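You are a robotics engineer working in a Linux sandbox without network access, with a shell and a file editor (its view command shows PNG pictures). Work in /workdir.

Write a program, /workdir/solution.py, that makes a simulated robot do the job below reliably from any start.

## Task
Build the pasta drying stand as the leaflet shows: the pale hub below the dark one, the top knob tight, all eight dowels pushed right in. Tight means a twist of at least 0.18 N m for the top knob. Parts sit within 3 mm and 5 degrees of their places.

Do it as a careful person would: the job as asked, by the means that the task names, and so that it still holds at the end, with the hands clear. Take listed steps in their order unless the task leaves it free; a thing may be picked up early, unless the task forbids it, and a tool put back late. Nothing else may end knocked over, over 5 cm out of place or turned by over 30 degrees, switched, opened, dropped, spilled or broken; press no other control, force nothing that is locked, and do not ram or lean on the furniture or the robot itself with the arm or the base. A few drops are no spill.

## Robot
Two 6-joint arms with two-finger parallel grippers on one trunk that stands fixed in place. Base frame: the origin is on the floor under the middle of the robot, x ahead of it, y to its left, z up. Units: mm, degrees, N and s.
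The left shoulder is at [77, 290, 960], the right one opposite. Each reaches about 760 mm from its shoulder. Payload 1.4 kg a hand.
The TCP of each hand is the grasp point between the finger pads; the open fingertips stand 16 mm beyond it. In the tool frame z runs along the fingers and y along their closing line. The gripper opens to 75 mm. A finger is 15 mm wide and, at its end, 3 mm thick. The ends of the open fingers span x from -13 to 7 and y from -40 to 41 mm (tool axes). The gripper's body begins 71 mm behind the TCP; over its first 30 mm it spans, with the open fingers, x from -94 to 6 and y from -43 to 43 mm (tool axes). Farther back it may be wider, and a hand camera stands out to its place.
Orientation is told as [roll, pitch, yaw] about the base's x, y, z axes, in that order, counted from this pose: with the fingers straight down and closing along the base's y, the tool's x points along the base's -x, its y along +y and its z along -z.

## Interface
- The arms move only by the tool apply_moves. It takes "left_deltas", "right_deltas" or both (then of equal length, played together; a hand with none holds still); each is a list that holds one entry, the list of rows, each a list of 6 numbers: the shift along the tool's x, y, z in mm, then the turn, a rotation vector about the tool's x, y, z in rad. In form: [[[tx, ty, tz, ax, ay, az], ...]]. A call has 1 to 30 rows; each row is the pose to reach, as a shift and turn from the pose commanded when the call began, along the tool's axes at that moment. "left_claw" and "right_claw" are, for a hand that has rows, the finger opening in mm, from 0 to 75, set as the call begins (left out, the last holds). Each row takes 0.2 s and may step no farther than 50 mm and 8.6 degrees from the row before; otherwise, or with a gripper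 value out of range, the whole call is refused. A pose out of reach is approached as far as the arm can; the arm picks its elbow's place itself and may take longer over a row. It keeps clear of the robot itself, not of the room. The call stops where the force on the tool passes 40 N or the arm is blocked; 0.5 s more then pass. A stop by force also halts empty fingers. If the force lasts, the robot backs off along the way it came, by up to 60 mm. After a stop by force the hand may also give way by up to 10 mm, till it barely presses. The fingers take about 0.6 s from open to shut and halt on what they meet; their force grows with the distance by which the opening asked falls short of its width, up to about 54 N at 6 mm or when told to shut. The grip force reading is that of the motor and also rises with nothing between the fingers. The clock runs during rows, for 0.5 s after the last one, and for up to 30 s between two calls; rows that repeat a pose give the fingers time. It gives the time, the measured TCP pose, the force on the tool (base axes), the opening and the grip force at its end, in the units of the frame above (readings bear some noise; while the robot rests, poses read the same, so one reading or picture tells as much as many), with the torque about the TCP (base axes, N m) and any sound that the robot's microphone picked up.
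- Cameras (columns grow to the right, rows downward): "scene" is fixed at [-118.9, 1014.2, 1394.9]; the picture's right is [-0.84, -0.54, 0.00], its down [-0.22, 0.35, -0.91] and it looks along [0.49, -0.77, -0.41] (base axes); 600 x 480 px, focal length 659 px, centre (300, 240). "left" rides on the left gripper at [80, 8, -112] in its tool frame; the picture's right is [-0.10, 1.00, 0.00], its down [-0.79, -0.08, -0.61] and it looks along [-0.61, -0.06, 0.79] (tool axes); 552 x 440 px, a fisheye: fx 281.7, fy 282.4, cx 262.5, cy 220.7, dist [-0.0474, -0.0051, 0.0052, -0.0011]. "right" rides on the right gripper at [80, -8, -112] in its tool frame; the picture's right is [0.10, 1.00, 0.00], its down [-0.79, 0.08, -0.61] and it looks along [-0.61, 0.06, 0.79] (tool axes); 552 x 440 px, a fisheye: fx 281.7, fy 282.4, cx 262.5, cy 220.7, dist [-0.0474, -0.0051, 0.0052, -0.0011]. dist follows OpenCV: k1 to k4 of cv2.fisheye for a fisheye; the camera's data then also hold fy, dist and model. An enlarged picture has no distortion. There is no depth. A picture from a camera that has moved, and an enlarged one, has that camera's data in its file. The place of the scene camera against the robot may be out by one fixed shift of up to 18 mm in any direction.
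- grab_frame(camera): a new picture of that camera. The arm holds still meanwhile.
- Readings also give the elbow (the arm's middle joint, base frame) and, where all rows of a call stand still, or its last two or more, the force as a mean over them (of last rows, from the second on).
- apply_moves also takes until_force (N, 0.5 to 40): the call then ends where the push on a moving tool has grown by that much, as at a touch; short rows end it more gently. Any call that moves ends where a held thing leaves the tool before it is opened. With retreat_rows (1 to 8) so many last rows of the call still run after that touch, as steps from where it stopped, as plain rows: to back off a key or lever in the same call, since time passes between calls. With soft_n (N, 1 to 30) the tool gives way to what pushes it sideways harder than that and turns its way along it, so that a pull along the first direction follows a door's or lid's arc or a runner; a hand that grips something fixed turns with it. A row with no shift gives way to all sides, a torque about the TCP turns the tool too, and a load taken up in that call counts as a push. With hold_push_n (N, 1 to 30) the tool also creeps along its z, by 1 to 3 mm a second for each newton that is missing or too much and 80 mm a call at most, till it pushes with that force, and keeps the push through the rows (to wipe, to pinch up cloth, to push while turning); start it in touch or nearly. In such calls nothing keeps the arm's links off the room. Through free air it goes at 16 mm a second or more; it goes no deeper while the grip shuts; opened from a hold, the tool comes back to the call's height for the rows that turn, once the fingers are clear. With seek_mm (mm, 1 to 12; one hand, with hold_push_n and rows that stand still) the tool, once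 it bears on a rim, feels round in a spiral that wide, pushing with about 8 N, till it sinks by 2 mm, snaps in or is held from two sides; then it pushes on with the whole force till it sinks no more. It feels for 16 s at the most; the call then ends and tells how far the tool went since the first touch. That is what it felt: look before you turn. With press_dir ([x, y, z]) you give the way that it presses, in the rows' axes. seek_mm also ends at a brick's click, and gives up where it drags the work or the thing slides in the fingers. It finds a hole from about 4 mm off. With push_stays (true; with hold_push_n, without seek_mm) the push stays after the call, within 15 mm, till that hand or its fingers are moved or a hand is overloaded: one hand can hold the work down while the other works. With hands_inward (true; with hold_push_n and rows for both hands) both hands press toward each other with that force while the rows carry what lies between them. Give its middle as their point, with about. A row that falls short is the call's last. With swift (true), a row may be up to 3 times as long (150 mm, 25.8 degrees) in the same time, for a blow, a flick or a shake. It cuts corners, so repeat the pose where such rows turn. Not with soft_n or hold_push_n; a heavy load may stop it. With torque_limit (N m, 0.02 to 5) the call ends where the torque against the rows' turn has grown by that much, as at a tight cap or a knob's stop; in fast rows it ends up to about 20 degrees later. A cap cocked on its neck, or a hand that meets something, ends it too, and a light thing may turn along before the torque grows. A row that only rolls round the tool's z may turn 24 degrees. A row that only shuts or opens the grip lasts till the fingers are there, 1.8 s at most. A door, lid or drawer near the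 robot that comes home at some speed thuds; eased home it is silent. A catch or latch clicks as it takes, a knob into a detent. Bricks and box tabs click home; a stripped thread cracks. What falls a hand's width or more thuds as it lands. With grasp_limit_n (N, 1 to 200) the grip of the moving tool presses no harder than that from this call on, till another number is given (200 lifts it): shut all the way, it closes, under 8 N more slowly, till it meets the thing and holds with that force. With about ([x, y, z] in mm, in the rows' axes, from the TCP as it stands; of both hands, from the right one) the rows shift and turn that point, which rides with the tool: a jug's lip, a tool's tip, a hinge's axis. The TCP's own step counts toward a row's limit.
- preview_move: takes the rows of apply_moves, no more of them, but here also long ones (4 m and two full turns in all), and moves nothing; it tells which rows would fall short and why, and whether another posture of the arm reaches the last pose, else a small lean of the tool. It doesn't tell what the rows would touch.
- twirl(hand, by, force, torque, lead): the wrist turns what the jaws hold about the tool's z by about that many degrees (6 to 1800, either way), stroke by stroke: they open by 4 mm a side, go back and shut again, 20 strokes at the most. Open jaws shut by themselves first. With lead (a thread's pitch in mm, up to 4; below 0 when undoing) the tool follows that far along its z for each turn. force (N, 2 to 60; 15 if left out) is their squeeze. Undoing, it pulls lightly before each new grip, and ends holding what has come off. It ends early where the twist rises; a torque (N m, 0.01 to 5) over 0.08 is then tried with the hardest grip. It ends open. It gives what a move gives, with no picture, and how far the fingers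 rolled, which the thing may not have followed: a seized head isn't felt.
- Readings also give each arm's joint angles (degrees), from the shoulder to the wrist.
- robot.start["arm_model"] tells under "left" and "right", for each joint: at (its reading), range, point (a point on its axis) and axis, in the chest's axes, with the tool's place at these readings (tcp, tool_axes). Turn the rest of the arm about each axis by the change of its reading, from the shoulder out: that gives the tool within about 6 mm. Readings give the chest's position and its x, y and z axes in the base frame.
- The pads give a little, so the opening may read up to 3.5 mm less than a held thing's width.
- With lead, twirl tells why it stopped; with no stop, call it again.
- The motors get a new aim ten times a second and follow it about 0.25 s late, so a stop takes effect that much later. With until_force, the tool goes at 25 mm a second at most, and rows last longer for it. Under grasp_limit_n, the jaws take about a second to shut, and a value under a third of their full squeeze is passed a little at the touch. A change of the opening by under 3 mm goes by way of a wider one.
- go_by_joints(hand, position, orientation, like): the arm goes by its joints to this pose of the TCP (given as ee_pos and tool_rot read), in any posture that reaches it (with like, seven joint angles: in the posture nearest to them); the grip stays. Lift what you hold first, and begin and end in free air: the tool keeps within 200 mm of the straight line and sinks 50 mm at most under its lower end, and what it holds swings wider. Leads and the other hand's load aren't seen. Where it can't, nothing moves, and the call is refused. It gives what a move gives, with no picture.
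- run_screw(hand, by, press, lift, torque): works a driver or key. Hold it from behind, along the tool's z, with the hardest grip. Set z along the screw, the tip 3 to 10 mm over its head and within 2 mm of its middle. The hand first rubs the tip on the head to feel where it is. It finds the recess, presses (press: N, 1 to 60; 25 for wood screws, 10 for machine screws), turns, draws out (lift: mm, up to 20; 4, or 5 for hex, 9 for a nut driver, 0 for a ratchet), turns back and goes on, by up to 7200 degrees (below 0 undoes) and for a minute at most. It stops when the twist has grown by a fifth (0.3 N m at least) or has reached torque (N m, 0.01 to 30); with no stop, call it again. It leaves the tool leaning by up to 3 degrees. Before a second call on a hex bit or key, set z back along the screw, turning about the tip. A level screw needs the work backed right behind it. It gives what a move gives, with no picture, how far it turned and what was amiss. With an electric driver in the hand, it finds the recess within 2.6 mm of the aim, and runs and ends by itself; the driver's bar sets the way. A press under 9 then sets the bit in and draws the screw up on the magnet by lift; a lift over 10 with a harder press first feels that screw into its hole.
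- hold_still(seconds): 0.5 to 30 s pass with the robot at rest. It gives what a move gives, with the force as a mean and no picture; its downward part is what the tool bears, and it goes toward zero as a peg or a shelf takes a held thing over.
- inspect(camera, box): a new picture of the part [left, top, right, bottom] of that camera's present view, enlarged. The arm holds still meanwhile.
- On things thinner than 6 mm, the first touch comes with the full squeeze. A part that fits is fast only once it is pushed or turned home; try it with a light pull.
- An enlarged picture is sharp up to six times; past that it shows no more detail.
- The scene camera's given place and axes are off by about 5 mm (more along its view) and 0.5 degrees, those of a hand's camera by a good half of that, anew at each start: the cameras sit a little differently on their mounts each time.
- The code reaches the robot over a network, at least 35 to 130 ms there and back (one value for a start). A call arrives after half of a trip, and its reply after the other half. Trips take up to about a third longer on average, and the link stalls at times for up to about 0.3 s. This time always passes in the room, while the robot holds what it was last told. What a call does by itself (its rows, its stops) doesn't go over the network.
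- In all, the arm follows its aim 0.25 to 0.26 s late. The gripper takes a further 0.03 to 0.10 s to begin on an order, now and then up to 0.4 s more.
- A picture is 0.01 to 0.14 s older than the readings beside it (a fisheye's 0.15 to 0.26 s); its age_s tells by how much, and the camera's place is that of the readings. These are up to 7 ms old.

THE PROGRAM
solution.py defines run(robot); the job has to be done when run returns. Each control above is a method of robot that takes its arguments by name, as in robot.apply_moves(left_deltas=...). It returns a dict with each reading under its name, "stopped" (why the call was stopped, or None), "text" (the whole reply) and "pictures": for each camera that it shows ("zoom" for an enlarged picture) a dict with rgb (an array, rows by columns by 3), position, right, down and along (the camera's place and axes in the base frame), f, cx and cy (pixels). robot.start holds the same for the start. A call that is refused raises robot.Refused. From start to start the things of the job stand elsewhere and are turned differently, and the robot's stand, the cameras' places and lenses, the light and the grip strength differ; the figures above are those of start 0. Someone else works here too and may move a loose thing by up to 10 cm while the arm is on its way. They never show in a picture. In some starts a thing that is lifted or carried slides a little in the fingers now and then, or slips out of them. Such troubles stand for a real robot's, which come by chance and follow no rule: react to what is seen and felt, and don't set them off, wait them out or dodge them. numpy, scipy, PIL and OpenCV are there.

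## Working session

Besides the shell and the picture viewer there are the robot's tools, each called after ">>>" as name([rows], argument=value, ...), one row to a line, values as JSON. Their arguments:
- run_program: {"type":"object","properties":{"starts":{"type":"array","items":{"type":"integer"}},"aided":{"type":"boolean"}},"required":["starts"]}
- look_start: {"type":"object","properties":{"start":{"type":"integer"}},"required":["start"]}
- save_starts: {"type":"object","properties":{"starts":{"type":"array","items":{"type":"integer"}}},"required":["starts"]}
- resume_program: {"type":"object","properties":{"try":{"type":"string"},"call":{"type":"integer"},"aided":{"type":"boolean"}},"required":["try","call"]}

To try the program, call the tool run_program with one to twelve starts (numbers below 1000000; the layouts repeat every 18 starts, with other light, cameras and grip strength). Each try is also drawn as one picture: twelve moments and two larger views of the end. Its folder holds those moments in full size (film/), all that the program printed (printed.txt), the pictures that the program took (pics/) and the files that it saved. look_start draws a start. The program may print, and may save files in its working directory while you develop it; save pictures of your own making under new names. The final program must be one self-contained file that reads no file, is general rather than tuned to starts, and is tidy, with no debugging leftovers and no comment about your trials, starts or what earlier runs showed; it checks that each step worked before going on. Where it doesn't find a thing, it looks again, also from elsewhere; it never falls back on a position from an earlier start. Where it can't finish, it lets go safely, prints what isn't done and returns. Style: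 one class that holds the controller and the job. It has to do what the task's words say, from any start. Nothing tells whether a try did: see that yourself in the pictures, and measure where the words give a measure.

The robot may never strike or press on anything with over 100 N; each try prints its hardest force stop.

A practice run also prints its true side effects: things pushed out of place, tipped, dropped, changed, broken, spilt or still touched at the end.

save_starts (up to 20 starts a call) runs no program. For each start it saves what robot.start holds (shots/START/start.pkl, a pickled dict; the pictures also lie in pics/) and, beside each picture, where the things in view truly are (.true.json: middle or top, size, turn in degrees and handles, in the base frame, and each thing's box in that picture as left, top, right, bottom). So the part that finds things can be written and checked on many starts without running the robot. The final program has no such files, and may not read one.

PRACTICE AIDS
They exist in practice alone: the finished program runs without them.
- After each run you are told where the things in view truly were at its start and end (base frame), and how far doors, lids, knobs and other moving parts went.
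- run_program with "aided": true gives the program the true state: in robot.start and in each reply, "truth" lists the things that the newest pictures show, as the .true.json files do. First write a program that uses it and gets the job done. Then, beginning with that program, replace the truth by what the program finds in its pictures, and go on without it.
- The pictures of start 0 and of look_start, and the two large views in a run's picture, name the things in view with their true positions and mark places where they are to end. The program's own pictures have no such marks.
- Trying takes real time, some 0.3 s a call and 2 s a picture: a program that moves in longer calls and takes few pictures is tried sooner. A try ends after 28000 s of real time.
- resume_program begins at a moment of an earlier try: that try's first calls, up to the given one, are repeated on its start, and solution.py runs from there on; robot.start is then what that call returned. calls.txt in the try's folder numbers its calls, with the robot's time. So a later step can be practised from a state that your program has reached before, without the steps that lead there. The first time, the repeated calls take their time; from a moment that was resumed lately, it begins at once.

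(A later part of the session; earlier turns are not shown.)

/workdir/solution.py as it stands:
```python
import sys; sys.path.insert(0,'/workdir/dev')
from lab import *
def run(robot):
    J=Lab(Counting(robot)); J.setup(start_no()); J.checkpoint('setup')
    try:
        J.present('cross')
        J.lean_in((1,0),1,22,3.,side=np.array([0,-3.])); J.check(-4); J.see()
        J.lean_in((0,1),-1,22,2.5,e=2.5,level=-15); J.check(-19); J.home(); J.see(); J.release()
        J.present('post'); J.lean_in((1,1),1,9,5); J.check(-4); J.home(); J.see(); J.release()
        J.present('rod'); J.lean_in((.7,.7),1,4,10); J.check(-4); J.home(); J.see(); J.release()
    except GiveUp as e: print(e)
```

```bash
cd /workdir; ls -la . src dev runs; wc -l src/*.py dev/*.py solution.py
```

```text
.:
total 48
drwxr-xr-x 10 agent agent 4096 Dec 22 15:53 .
drwxr-xr-x 22 root  root  4096 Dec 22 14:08 ..
drwxr-xr-x  3 agent agent 4096 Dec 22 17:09 dev
drwxr-xr-x  2 agent agent 4096 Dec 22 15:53 old
drwxr-xr-x  2 agent agent 4096 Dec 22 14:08 pics
drwxr-xr-x 34 agent agent 4096 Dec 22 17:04 runs
drwxr-xr-x 20 agent agent 4096 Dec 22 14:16 shots
-rw-r--r--  1 agent agent  587 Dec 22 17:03 solution.py
drwxr-xr-x  3 agent agent 4096 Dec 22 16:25 src
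drwxr-xr-x  3 agent agent 4096 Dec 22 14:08 start0
drwxr-xr-x  2 agent agent 4096 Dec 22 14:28 v

dev:
total 304
drwxr-xr-x  3 agent agent  4096 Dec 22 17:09 .
drwxr-xr-x 10 agent agent  4096 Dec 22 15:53 ..
-rw-r--r--  1 agent agent  1439 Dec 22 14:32 G.pkl
drwxr-xr-x  2 agent agent  4096 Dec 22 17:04 __pycache__
-rw-r--r--  1 agent agent   633 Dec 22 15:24 a3.py
-rw-r--r--  1 agent agent  1813 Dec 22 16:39 blind.py
-rw-r--r--  1 agent agent 68057 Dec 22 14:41 err12.pkl
-rw-r--r--  1 agent agent 67011 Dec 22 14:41 err8.pkl
-rw-r--r--  1 agent agent  1158 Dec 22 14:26 exp1.py
-rw-r--r--  1 agent agent  2359 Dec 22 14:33 exp2.py
-rw-r--r--  1 agent agent  2386 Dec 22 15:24 exp3.py
-rw-r--r--  1 agent agent   757 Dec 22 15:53 exp4.py
-rw-r--r--  1 agent agent  6160 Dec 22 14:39 geo.py
-rw-r--r--  1 agent agent  1874 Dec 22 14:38 geofit.py
-rw-r--r--  1 agent agent  2122 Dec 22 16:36 harness.py
-rw-r--r--  1 agent agent  2744 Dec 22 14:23 kin.py
-rw-r--r--  1 agent agent   926 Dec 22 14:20 kin0.py
-rw-r--r--  1 agent agent  6972 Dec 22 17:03 lab.py
-rw-r--r--  1 agent agent  1260 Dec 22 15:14 lay.py
-rwxr-xr-x  1 agent agent   262 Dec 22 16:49 lg.sh
-rw-r--r--  1 agent agent   398 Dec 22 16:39 smoke.py
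-rw-r--r--  1 agent agent   617 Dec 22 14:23 t1.py
-rw-r--r--  1 agent agent  1200 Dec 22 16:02 t10.py
-rw-r--r--  1 agent agent   881 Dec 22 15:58 t11.py
-rw-r--r--  1 agent agent   816 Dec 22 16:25 t12.py
-rw-r--r--  1 agent agent  1953 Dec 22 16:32 t13.py
-rw-r--r--  1 agent agent  1706 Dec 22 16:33 t14.py
-rw-r--r--  1 agent agent  1385 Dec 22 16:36 t15.py
-rw-r--r--  1 agent agent   461 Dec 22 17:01 t16.py
-rw-r--r--  1 agent agent   881 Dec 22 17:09 t17.py
-rw-r--r--  1 agent agent  1841 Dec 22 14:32 t2.py
-rw-r--r--  1 agent agent  1115 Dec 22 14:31 t3.py
-rw-r--r--  1 agent agent  1970 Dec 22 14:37 t4.py
-rw-r--r--  1 agent agent  1736 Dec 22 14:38 t5.py
-rw-r--r--  1 agent agent  1517 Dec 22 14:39 t6.py
-rw-r--r--  1 agent agent  1755 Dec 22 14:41 t7.py
-rw-r--r--  1 agent agent  1810 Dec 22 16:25 util.py
-rw-r--r--  1 agent agent 17844 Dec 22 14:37 vis.py

runs:
total 136
drwxr-xr-x 34 agent agent 4096 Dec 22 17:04 .
drwxr-xr-x 10 agent agent 4096 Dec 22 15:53 ..
drwxr-xr-x  4 agent agent 4096 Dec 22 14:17 002_start2
drwxr-xr-x  4 agent agent 4096 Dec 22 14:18 003_start8
drwxr-xr-x  4 agent agent 4096 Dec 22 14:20 004_start8
drwxr-xr-x  4 agent agent 4096 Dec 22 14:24 005_start3
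drwxr-xr-x  4 agent agent 4096 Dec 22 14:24 005_start8
drwxr-xr-x  4 agent agent 4096 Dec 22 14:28 006_start12
drwxr-xr-x  4 agent agent 4096 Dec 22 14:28 006_start3
drwxr-xr-x  4 agent agent 4096 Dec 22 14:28 006_start5
drwxr-xr-x  4 agent agent 4096 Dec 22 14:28 006_start8
drwxr-xr-x  4 agent agent 4096 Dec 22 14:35 007_start8
drwxr-xr-x  4 agent agent 4096 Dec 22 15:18 008_start3
drwxr-xr-x  4 agent agent 4096 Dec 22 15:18 008_start8
drwxr-xr-x  4 agent agent 4096 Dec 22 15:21 009_start3
drwxr-xr-x  4 agent agent 4096 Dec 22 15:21 009_start8
drwxr-xr-x  4 agent agent 4096 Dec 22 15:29 010_start3
drwxr-xr-x  4 agent agent 4096 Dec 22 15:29 010_start8
drwxr-xr-x  4 agent agent 4096 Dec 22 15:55 011_start0
drwxr-xr-x  4 agent agent 4096 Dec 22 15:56 011_start1
drwxr-xr-x  4 agent agent 4096 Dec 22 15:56 011_start10
drwxr-xr-x  4 agent agent 4096 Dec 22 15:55 011_start14
drwxr-xr-x  4 agent agent 4096 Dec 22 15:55 011_start15
drwxr-xr-x  4 agent agent 4096 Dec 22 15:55 011_start17
drwxr-xr-x  4 agent agent 4096 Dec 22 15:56 011_start4
drwxr-xr-x  4 agent agent 4096 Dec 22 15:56 011_start6
drwxr-xr-x  4 agent agent 4096 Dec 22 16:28 012_start3
drwxr-xr-x  4 agent agent 4096 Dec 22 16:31 013_start3
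drwxr-xr-x  4 agent agent 4096 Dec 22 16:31 013_start8
drwxr-xr-x  4 agent agent 4096 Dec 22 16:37 014_start3
drwxr-xr-x  4 agent agent 4096 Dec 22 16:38 015_start3
drwxr-xr-x  4 agent agent 4096 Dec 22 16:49 016_start3
drwxr-xr-x  4 agent agent 4096 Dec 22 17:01 017_start3
drwxr-xr-x  4 agent agent 4096 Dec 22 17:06 018_start3

src:
total 88
drwxr-xr-x  3 agent agent  4096 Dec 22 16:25 .
drwxr-xr-x 10 agent agent  4096 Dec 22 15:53 ..
drwxr-xr-x  2 agent agent  4096 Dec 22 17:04 __pycache__
-rw-r--r--  1 agent agent  6226 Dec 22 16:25 a_space.py
-rw-r--r--  1 agent agent 11437 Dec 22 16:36 b_shapes.py
-rw-r--r--  1 agent agent 21234 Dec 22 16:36 c_vision.py
-rw-r--r--  1 agent agent  9575 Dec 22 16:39 d_sense.py
-rw-r--r--  1 agent agent 10094 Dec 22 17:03 e_move.py
-rw-r--r--  1 agent agent  5027 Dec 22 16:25 f_plan.py
   170 src/a_space.py
   213 src/b_shapes.py
   411 src/c_vision.py
   189 src/d_sense.py
   185 src/e_move.py
    94 src/f_plan.py
    12 dev/a3.py
    30 dev/blind.py
    26 dev/exp1.py
    47 dev/exp2.py
    45 dev/exp3.py
    14 dev/exp4.py
    88 dev/geo.py
    37 dev/geofit.py
    40 dev/harness.py
    92 dev/kin.py
    19 dev/kin0.py
    98 dev/lab.py
    20 dev/lay.py
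     8 dev/smoke.py
    12 dev/t1.py
    24 dev/t10.py
    15 dev/t11.py
    14 dev/t12.py
    37 dev/t13.py
    27 dev/t14.py
    26 dev/t15.py
     9 dev/t16.py
    14 dev/t17.py
    32 dev/t2.py
    24 dev/t3.py
    34 dev/t4.py
    28 dev/t5.py
    28 dev/t6.py
    28 dev/t7.py
    38 dev/util.py
   344 dev/vis.py
    11 solution.py
  2583 total
```

```bash
cd /workdir; cat src/a_space.py src/b_shapes.py
```

```text
"""Builds the pasta drying stand of the leaflet with two arms and their hand cameras.

Units are mm, degrees and N. Poses are 4 x 4 matrices; most helpers also take stacks of them.
"""
import itertools

import cv2
import numpy as np
from scipy.linalg import block_diag
from scipy.sparse.csgraph import dijkstra
from scipy.spatial import ConvexHull
from scipy.spatial.distance import cdist
from scipy.spatial.transform import Rotation

TABLE = 740.0
EYE = np.eye(4)


# ---------------------------------------------------------------- poses

def pose(rotation, position):
    m = np.zeros(np.broadcast_shapes(np.shape(rotation)[:-2], np.shape(position)[:-1]) + (4, 4))
    m[..., :3, :3], m[..., :3, 3], m[..., 3, 3] = rotation, position, 1.0
    return m


def shift(x=0.0, y=0.0, z=0.0):
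    return pose(EYE[:3, :3], np.stack(np.broadcast_arrays(x, y, z), -1))


def rot(axis, degrees):
    c, s = np.cos(np.radians(degrees)), np.sin(np.radians(degrees))
    i, j = ((1, 2), (2, 0), (0, 1))["xyz".index(axis)]
    m = np.tile(EYE, np.shape(c) + (1, 1))
    m[..., i, i], m[..., j, j], m[..., i, j], m[..., j, i] = c, c, -s, s
    return m


def inv(m):
    back = m[..., :3, :3].swapaxes(-1, -2)
    return pose(back, -(back @ m[..., :3, 3:])[..., 0])


def carry(m, points):
    return np.asarray(points, float) @ m[..., :3, :3].swapaxes(-1, -2) + (
        m[..., None, :3, 3] if np.ndim(points) > 1 else m[..., :3, 3])


def twist(m):
    """A pose as a shift and a rotation vector (rad)."""
    return np.concatenate([m[..., :3, 3], Rotation.from_matrix(m[..., :3, :3]).as_rotvec()], -1)


def untwist(v):
    return pose(Rotation.from_rotvec(v[..., 3:]).as_matrix(), v[..., :3])


def adjoint(m):
    r, (x, y, z) = m[:3, :3], m[:3, 3]
    a = np.zeros((6, 6))
    a[:3, :3], a[3:, 3:], a[:3, 3:] = r, r, np.array([[0, -z, y], [z, 0, -x], [-y, x, 0]]) @ r
    return a


def between(a, b, shares):
    """Poses on the straight way from a to b."""
    return a @ untwist(np.asarray(shares, float)[..., None] * twist(inv(a) @ b))


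def apart(a, b):
    """The distance and the angle between two poses."""
    step = twist(inv(a) @ b)
    return np.linalg.norm(step[..., :3], axis=-1), np.degrees(np.linalg.norm(step[..., 3:], axis=-1))


def angle(a, b):
    return np.degrees(np.arccos(np.clip(dot(unit(a), unit(b)), -1, 1)))


def unit(v):
    v = np.asarray(v, float)
    return v / np.maximum(np.linalg.norm(v, axis=-1, keepdims=True), 1e-12)


def dot(a, b):
    return (a * b).sum(-1)


def grid(*axes):
    """All combinations of the given values, as one flat array for each axis."""
    return [a.ravel() for a in np.meshgrid(*axes, indexing="ij")]


def spread(mm, degrees):
    """Standard deviations of a pose along and about its own axes."""
    return np.r_[np.broadcast_to(mm, 3), np.radians(np.broadcast_to(degrees, 3))]


# ---------------------------------------------------------------- arm kinematics

SIDE = {"left": -1.0, "right": 1.0}
DOWN = pose(np.diag([-1.0, 1.0, -1.0]), [0, 0, 0])
FLANGE = pose([[0, 0, 1], [0, 1, 0], [-1, 0, 0]], [166.3, 0, -44])
JOINT_LOW = np.array([-100.0, -60.0, 16.0, -88.0, 8.0, -118.0])
JOINT_HIGH = np.array([100.0, 118.0, 165.0, 88.0, 172.0, 118.0])


def pointing(yaw, tilt, roll=0.0):
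    """A tool rolled about its fingers, then tilted from straight down toward the heading `yaw`."""
    return rot("z", yaw) @ rot("y", -np.asarray(tilt)) @ rot("z", roll) @ DOWN


def links(hand, q):
    """The frames of the six joints and of the tool."""
    s, q = SIDE[hand], np.moveaxis(q, -1, 0)
    steps = (shift(60, -300 * s, 960) @ rot("z", s * q[0]), shift(20) @ rot("y", q[1]),
             shift(z=264) @ rot("y", q[2] - 90), shift(245, 0, 60) @ rot("y", q[3]),
             shift(74) @ rot("z", -s * (q[4] - 90)), rot("x", s * q[5]), FLANGE)
    return list(itertools.accumulate(steps, np.matmul))


def forward(hand, q):
    return links(hand, q)[-1]


def inverse(hand, tool):
    """The joint angles for a tool pose, NaN where it is out of reach."""
    s, flange = SIDE[hand], tool @ inv(FLANGE)
    x, y, z = np.moveaxis(flange[..., :3, 3] - [60, -300 * s, 960], -1, 0)
    heading = np.degrees(np.arctan2(y, x))
    r = rot("z", -heading) @ flange
    pitch, yaw = np.arctan2(-r[..., 2, 0], r[..., 0, 0]), np.arcsin(np.clip(r[..., 1, 0], -1, 1))
    roll = np.arctan2(-r[..., 1, 2], r[..., 1, 1])
    u, v = np.hypot(x, y) - 20 - 74 * np.cos(pitch), z + 74 * np.sin(pitch)
    upper, fore, span = 264.0, np.hypot(245, 60), np.hypot(u, v)
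    span = np.where((span > 30) & (span < upper + fore - 0.01), span, np.nan)
    shoulder = np.arctan2(u, v) - np.arccos((upper ** 2 + span ** 2 - fore ** 2) / (2 * upper * span))
    elbow = np.pi + np.arctan2(60, 245) - np.arccos((upper ** 2 + fore ** 2 - span ** 2) / (2 * upper * fore))
    return np.degrees(np.stack([s * np.radians(heading), shoulder, elbow, pitch - shoulder - elbow + np.pi / 2,
                                np.pi / 2 - s * yaw, s * roll], -1))


def leeway(q):
    """How many degrees the joints are from their nearest limit."""
    return np.nan_to_num(np.minimum(q - JOINT_LOW, JOINT_HIGH - q), nan=-99.0).min(-1)


def joint_axes(hand, frames):
    s = SIDE[hand]
    return np.stack([sign * f[..., :3, i] for f, i, sign in zip(frames, (2, 1, 1, 1, 2, 0), (s, 1, 1, 1, -s, s))], -2)


def joint_slopes(hand, q):
    """How the tool moves, in its own axes, for a degree of each joint."""
    frames = links(hand, q)
    axes, tool = joint_axes(hand, frames), frames[-1]
    arms = tool[:3, 3] - np.array([f[:3, 3] for f in frames[:6]])
    return np.radians(np.c_[np.cross(axes, arms) @ tool[:3, :3], axes @ tool[:3, :3]].T)


def joint_loads(hand, q):
    """The torque (N m) that the arm's weight puts on each joint."""
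    frames = links(hand, q)
    axes, loads = joint_axes(hand, frames), np.zeros(np.shape(q))
    masses = ([0, 0, 132], 1.3), ([122, 0, 55], 1.0), ([55, 0, 40], 0.45), ([5, 0, 0], 0.4), ([70, 0, 0], 0.7)
    for link, (centre, mass) in enumerate(masses, 1):
        for j in range(link + 1):
            arm = carry(frames[link], centre) - frames[j][..., :3, 3]
            loads[..., j] += dot(np.cross(arm, [0, 0, -9.81e-3 * mass]), axes[..., j, :])
    return loads
from a_space import *


# ---------------------------------------------------------------- colours

TABLE_RGB = np.array([78.6, 95.0, 111.0])
# Hue (degrees, in the plane of log red/green and log blue/green) and the saturation from which a colour counts.
COLOURS = {"wood": (-58, 0.13), "dark": (-42, 0.10), "green": (-151, 0.2), "red": (-6, 0.4), "blue": (140, 0.36),
           "white": (0, -1), "steel": (0, -1), "hand": (0, -1), "table": (140, 0.06)}
HUES = np.array(list(COLOURS.values()), np.float32)
INDEX = {name: i for i, name in enumerate(COLOURS)}


def likeness(rgb, colour):
    """How well pixels match a colour (its INDEX), from 0 to 1."""
    green = rgb[..., 1] + 3
    a, b = np.log((rgb[..., 0] + 3) / green), np.log((rgb[..., 2] + 3) / green)
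    hue, least = np.radians(HUES[colour, 0]), HUES[colour, 1]
    along, across = a * np.cos(hue) + b * np.sin(hue), b * np.cos(hue) - a * np.sin(hue)
    off = np.square(across / (0.08 + 0.35 * np.abs(along)))
    tinted = np.clip((along - least) / 0.1, 0, 1) * np.exp(-np.minimum(off * off, 30))
    bright = np.clip((green - 70) / 40, 0, 1)
    shade = np.where(colour == INDEX["hand"], 1 - bright, bright)
    return np.where(least > 0, tinted, np.exp(-np.minimum(np.square((a * a + b * b) / 0.15 ** 2), 30)) * shade)


# ---------------------------------------------------------------- shapes

def polygon(radius, sides, phase=0.0):
    a = np.radians(phase + 360.0 / sides * np.arange(sides))
    return radius * np.c_[np.cos(a), np.sin(a)]


def rectangle(width, height):
    return np.array([[1, 1], [-1, 1], [-1, -1], [1, -1]]) * [width / 2, height / 2]


class Shape:
    """A part as points along its rounded edges (for the cameras), convex solids and a filling of balls."""
    CORNER, RIM, FLANK = range(3)

    def __init__(self, colour, step=2.0):
        self.colour, self.step = colour, step
        self.rows, self.solids, self.corners, self.balls = np.zeros((0, 15)), [], [], np.zeros((0, 4))

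    def paint(self, colour):
        self.colour = colour
        return self

    def fill(self, radius, x=0.0, y=0.0, z=0.0):
        centres = np.transpose(grid(x, y, z))
        self.balls = np.vstack([self.balls, np.c_[centres, np.full(len(centres), radius)]])
        return self

    def add(self, at, centre, tangent, n1, n2, radius, kind):
        vectors = [np.broadcast_to(v, centre.shape) @ at[:3, :3].T for v in (tangent, n1, n2)]
        extra = np.tile([radius, kind, INDEX[self.colour]], (len(centre), 1))
        self.rows = np.vstack([self.rows, np.hstack([carry(at, centre), *vectors, extra])])

    def line(self, at, a, b, n1, n2, radius, kind):
        a, b, n1, n2 = (np.asarray(v, float) for v in (a, b, n1, n2))
        length = np.linalg.norm(b - a)
        along = np.linspace(1.2 / length, 1 - 1.2 / length, max(int(length / self.step), 4))[:, None]
        inset = radius * (n1 + n2) / (1 + n1 @ n2) if kind == self.CORNER else 0
        self.add(at, a + along * (b - a) - inset, unit(b - a), n1, n2, radius, kind)

    def hull(self, points, inset=0.0):
        planes = np.unique(ConvexHull(points).equations.round(4), axis=0)
        self.solids.append(np.c_[planes[:, :3], -planes[:, 3] - inset])
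        self.corners.append(np.asarray(points, float))
        return self

    def solid(self, outline, z0, z1, at=EYE, inset=0.0):
        return self.hull(carry(at, np.vstack([np.c_[outline, np.full(len(outline), z)] for z in (z0, z1)])), inset)

    def prism(self, outline, z0, z1, bevel=0.5, at=EYE, convex=True):
        outline = np.asarray(outline, float)
        d = unit(np.roll(outline, -1, 0) - outline)
        for i, (a, b) in enumerate(zip(outline, np.roll(outline, -1, 0))):
            n, before = [d[i, 1], -d[i, 0], 0], [d[i - 1, 1], -d[i - 1, 0], 0]
            self.line(at, [*a, z0], [*b, z0], n, [0, 0, -1], bevel, self.CORNER)
            self.line(at, [*a, z1], [*b, z1], n, [0, 0, 1], bevel, self.CORNER)
            self.line(at, [*a, z0], [*a, z1], n, before, bevel, self.CORNER)
        return self.solid(outline, z0, z1, at, 0.3 * bevel) if convex else self

    def circle(self, radius):
        ring = polygon(1.0, max(int(6.3 * radius / self.step), 28))
        return np.c_[ring, np.zeros(len(ring))], np.c_[-ring[:, 1], ring[:, 0], np.zeros(len(ring))]

    def cylinder(self, radius, z0, z1, bevels=(0.4, 0.4)):
        out, tangent = self.circle(radius)
        for z, up, bevel in ((z0, -1, bevels[0]), (z1, 1, bevels[1])):
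            self.add(EYE, out * (radius - bevel) + [0, 0, z - up * bevel], tangent, out, [0, 0, up], bevel, self.CORNER)
        ends = [0, 0, z0 + bevels[0]], [0, 0, z1 - bevels[1]]
        for a, b in (ends, ends[::-1]):
            self.line(EYE, a, b, [0, 0, 0], [0, 0, 0], radius, self.FLANK)
        return self.solid(polygon(radius, 12), z0 + bevels[0] / 3, z1 - bevels[1] / 3)

    def round_hole(self, radius, at):
        out, tangent = self.circle(radius)
        self.add(at, out * radius, tangent, [0, 0, 1], -out, 0.0, self.RIM)
        return self

    def square_hole(self, width, at):
        corners = np.c_[rectangle(width, width), np.zeros(4)]
        for a, b in zip(corners, np.roll(corners, -1, 0)):
            self.line(at, a, b, [0, 0, 1], -unit(a + b), 0.0, self.RIM)
        return self

    def bore(self, width, height):
        return self.square_hole(width, shift(z=height / 2)).square_hole(width, rot("x", 180) @ shift(z=height / 2))

    def outline(self, eye):
        """The edge points that face an eye: places, tangents, the way out of the material, colours and kinds.

        The kind is 0 on the outline, 1 on a crease between two faces in sight and 2 on a hole's rim."""
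        centre, tangent, n1, n2 = (self.rows[:, i:i + 3] for i in (0, 3, 6, 9))
        radius, kind = self.rows[:, 12], self.rows[:, 13]
        ray = eye - centre
        across = ray - dot(ray, tangent)[:, None] * tangent
        side = unit(np.cross(tangent, ray))
        a, b = dot(unit(ray), n1), dot(unit(ray), n2)
        corner, rim, flank = (kind == k for k in (self.CORNER, self.RIM, self.FLANK))
        side *= np.where(dot(side, np.where(rim[:, None], n2, n1 + n2)) < 0, -1, 1)[:, None]
        crease = corner & (a > 0) & (b > 0)
        near = (radius / np.maximum(np.linalg.norm(across, axis=1), radius + 1e-6))[:, None]
        out = np.where(crease[:, None], unit(n1 + n2), side * np.sqrt(1 - near ** 2) + unit(across) * near)
        keep = flank | rim & (a > 0.15) | corner & (np.maximum(a, b) > 0) & ~(
            crease & ((radius > 1.6) | (np.minimum(a, b) < 0.08)))
        points = centre + radius[:, None] * out
        return points[keep], tangent[keep], side[keep], self.rows[keep, 14].astype(int), (crease + 2 * rim)[keep]

    def hides(self, points, eye, margin=-0.1):
        """Which of the points lie behind the solids, grown by a margin, as seen from an eye."""
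        hidden = np.zeros(len(points), bool)
        for planes in self.solids:
            start = points @ planes[:, :3].T - planes[:, 3] - margin
            end = planes[:, :3] @ eye - planes[:, 3] - margin
            if (end < 0).all() or ((end > 0) & (start.min(0) > 0)).any():
                continue
            cut = start / np.where(np.abs(start - end) < 1e-9, 1e-9, start - end)
            enter = np.where(start > 0, np.where(end > 0, 2.0, cut), 0.0).max(1)
            leave = np.where((start <= 0) & (end > 0), cut, 1.0).min(1)
            hidden |= enter < leave
        return hidden

    def distance(self, points):
        """A lower bound for the points' distance from the solids."""
        return np.min([(points @ planes[:, :3].T - planes[:, 3]).max(-1) for planes in self.solids], 0)


def bar(notch_up):
    at = rot("x", 90 if notch_up else -90)
    shape = Shape("wood").prism([[-130, -15], [130, -15], [130, 15], [22.35, 15], [22.35, 0], [-22.35, 0],
                                 [-22.35, 15], [-130, 15]], -22, 22, 0.5, at, convex=False)
    for x, y, width, height in ((0, -7.5, 260, 15), (76.2, 0, 107.6, 30), (-76.2, 0, 107.6, 30)):
        shape.solid(rectangle(width, height) + [x, y], -22, 22, at)
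    return shape.square_hole(18.65, shift(z=0 if notch_up else 15)).fill(15, np.linspace(-118, 118, 13), (-10, 10))


def hub(colour, phase):
    shape = Shape(colour, 1.5).prism(polygon(28 / np.cos(np.pi / 8), 8, 22.5), -14, 14, 0.4).bore(14.5, 28)
    for k in range(4):
        shape.round_hole(5.32, rot("z", phase + 90 * k) @ shift(28) @ rot("y", 90))
    return shape.fill(14, (-12, 12), (-12, 12))


def finger(side):
    """Sections of a finger: place along the tool, back edge, inner and outer face."""
    sections = ((16, -2.95, 0, 3.45), (-11.23, -29.2, 1.17, 8.16), (-40, -54, 3.05, 20.1), (-55, -94, 3, 25),
                (-66, -94, 3, 25))
    rings = [np.array([[6.4, side * inner, z], [6.4, side * outer, z], [back, side * outer, z], [back, side * inner, z]])
             for z, back, inner, outer in sections]
    shape = Shape("hand", 1.5)
    for k, (a, b) in enumerate(zip(rings, rings[1:])):
        shape.hull(np.vstack([a, b]))
        normals = [unit(np.cross(b[j] - a[j], a[(j + 1) % 4] - a[j])) * side for j in range(4)]
        for j in (0, 1, 3) if k < 2 else ():
            shape.line(EYE, a[j], b[j], normals[j], normals[j - 1], 0.3, Shape.CORNER)
        if k == 0:
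            shape.line(EYE, a[0] - [0, side * 0.7, 0], a[1] + [0, side * 0.7, 0], normals[0], [0, 0, 1], 0.3,
                       Shape.CORNER)
    for radius, x, y, z in ((2, (-1, 4.5), 1.8, 14), (2.7, (-11, -4, 3.7), 3, 4), (3.6, (-25, -12, 3), 4.6, -11),
                            (6, (-35, -17, 0), 8, -25), (9, (-45, -24, -3), 11.5, -40),
                            (11, (-83, -57, -31, -5), 14, -59)):
        shape.fill(radius, x, side * y, z)
    return shape


SHAPES = {
    "foot": bar(True).round_hole(4.3, shift(105, 0, 15)),
    "cross": bar(False),
    "post": Shape("wood").prism(rectangle(18, 18), -28.5, 0, 0.8).prism(rectangle(26, 26), 0, 160, 1.7)
    .prism(rectangle(14, 14), 160, 265).paint("steel").cylinder(2.8, 265, 279.5)
    .fill(9, z=-19.5).fill(13, z=np.linspace(13, 147, 8)).fill(7, z=np.linspace(170, 272, 9)),
    "rod": Shape("wood").cylinder(4, -70, 30).paint("blue").cylinder(8, 30, 70, (1.5, 4))
    .fill(4, z=np.linspace(-66, 26, 9)).fill(8, z=(38, 50, 62)),
    "block": Shape("wood").prism(rectangle(50, 50), -15, 15).round_hole(4.75, shift(z=15)),
    "pale": hub("wood", 45),
    "dark": hub("dark", 0),
    "spacer": Shape("green", 1.5).cylinder(15.78, -20, 20).bore(14.5, 40).fill(15.8, z=(-4, 4)),
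    "disc": Shape("white", 1.5).cylinder(23, -5, 5).bore(14.5, 10).fill(5, (-14, 0, 14), (-14, 0, 14)),
    "knob": Shape("red", 1.5).cylinder(12, 0, 17, (1, 0.1)).cylinder(16.9, 17, 31, (0.5, 5)).fill(15.5, z=15.5),
    "dowel": Shape("wood").cylinder(5, -80, 80, (1.4, 1.4)).fill(5, z=np.linspace(-75, 75, 13)),
    "trunk": Shape("hand").solid(rectangle(400, 880), 0, 862, shift(-40)).solid(polygon(68, 10), 0, 1020, shift(60, 300))
    .solid(polygon(68, 10), 0, 1020, shift(60, -300)),
    "finger+": finger(1),
    "finger-": finger(-1),
    "palm": Shape("hand").solid(rectangle(95, 94), -85, -63, shift(-42)).solid(polygon(29, 10), -195, -80, shift(-44))
    .solid(rectangle(30, 30), -135, -108, shift(88))
    .fill(12, (-78, -44, -6), (-36, 0, 36), -76).fill(31, -44, 0, (-105, -140, -175))
    .fill(19, 83, 0, -120).fill(12, (0, 25, 50), 0, -130),
}
```

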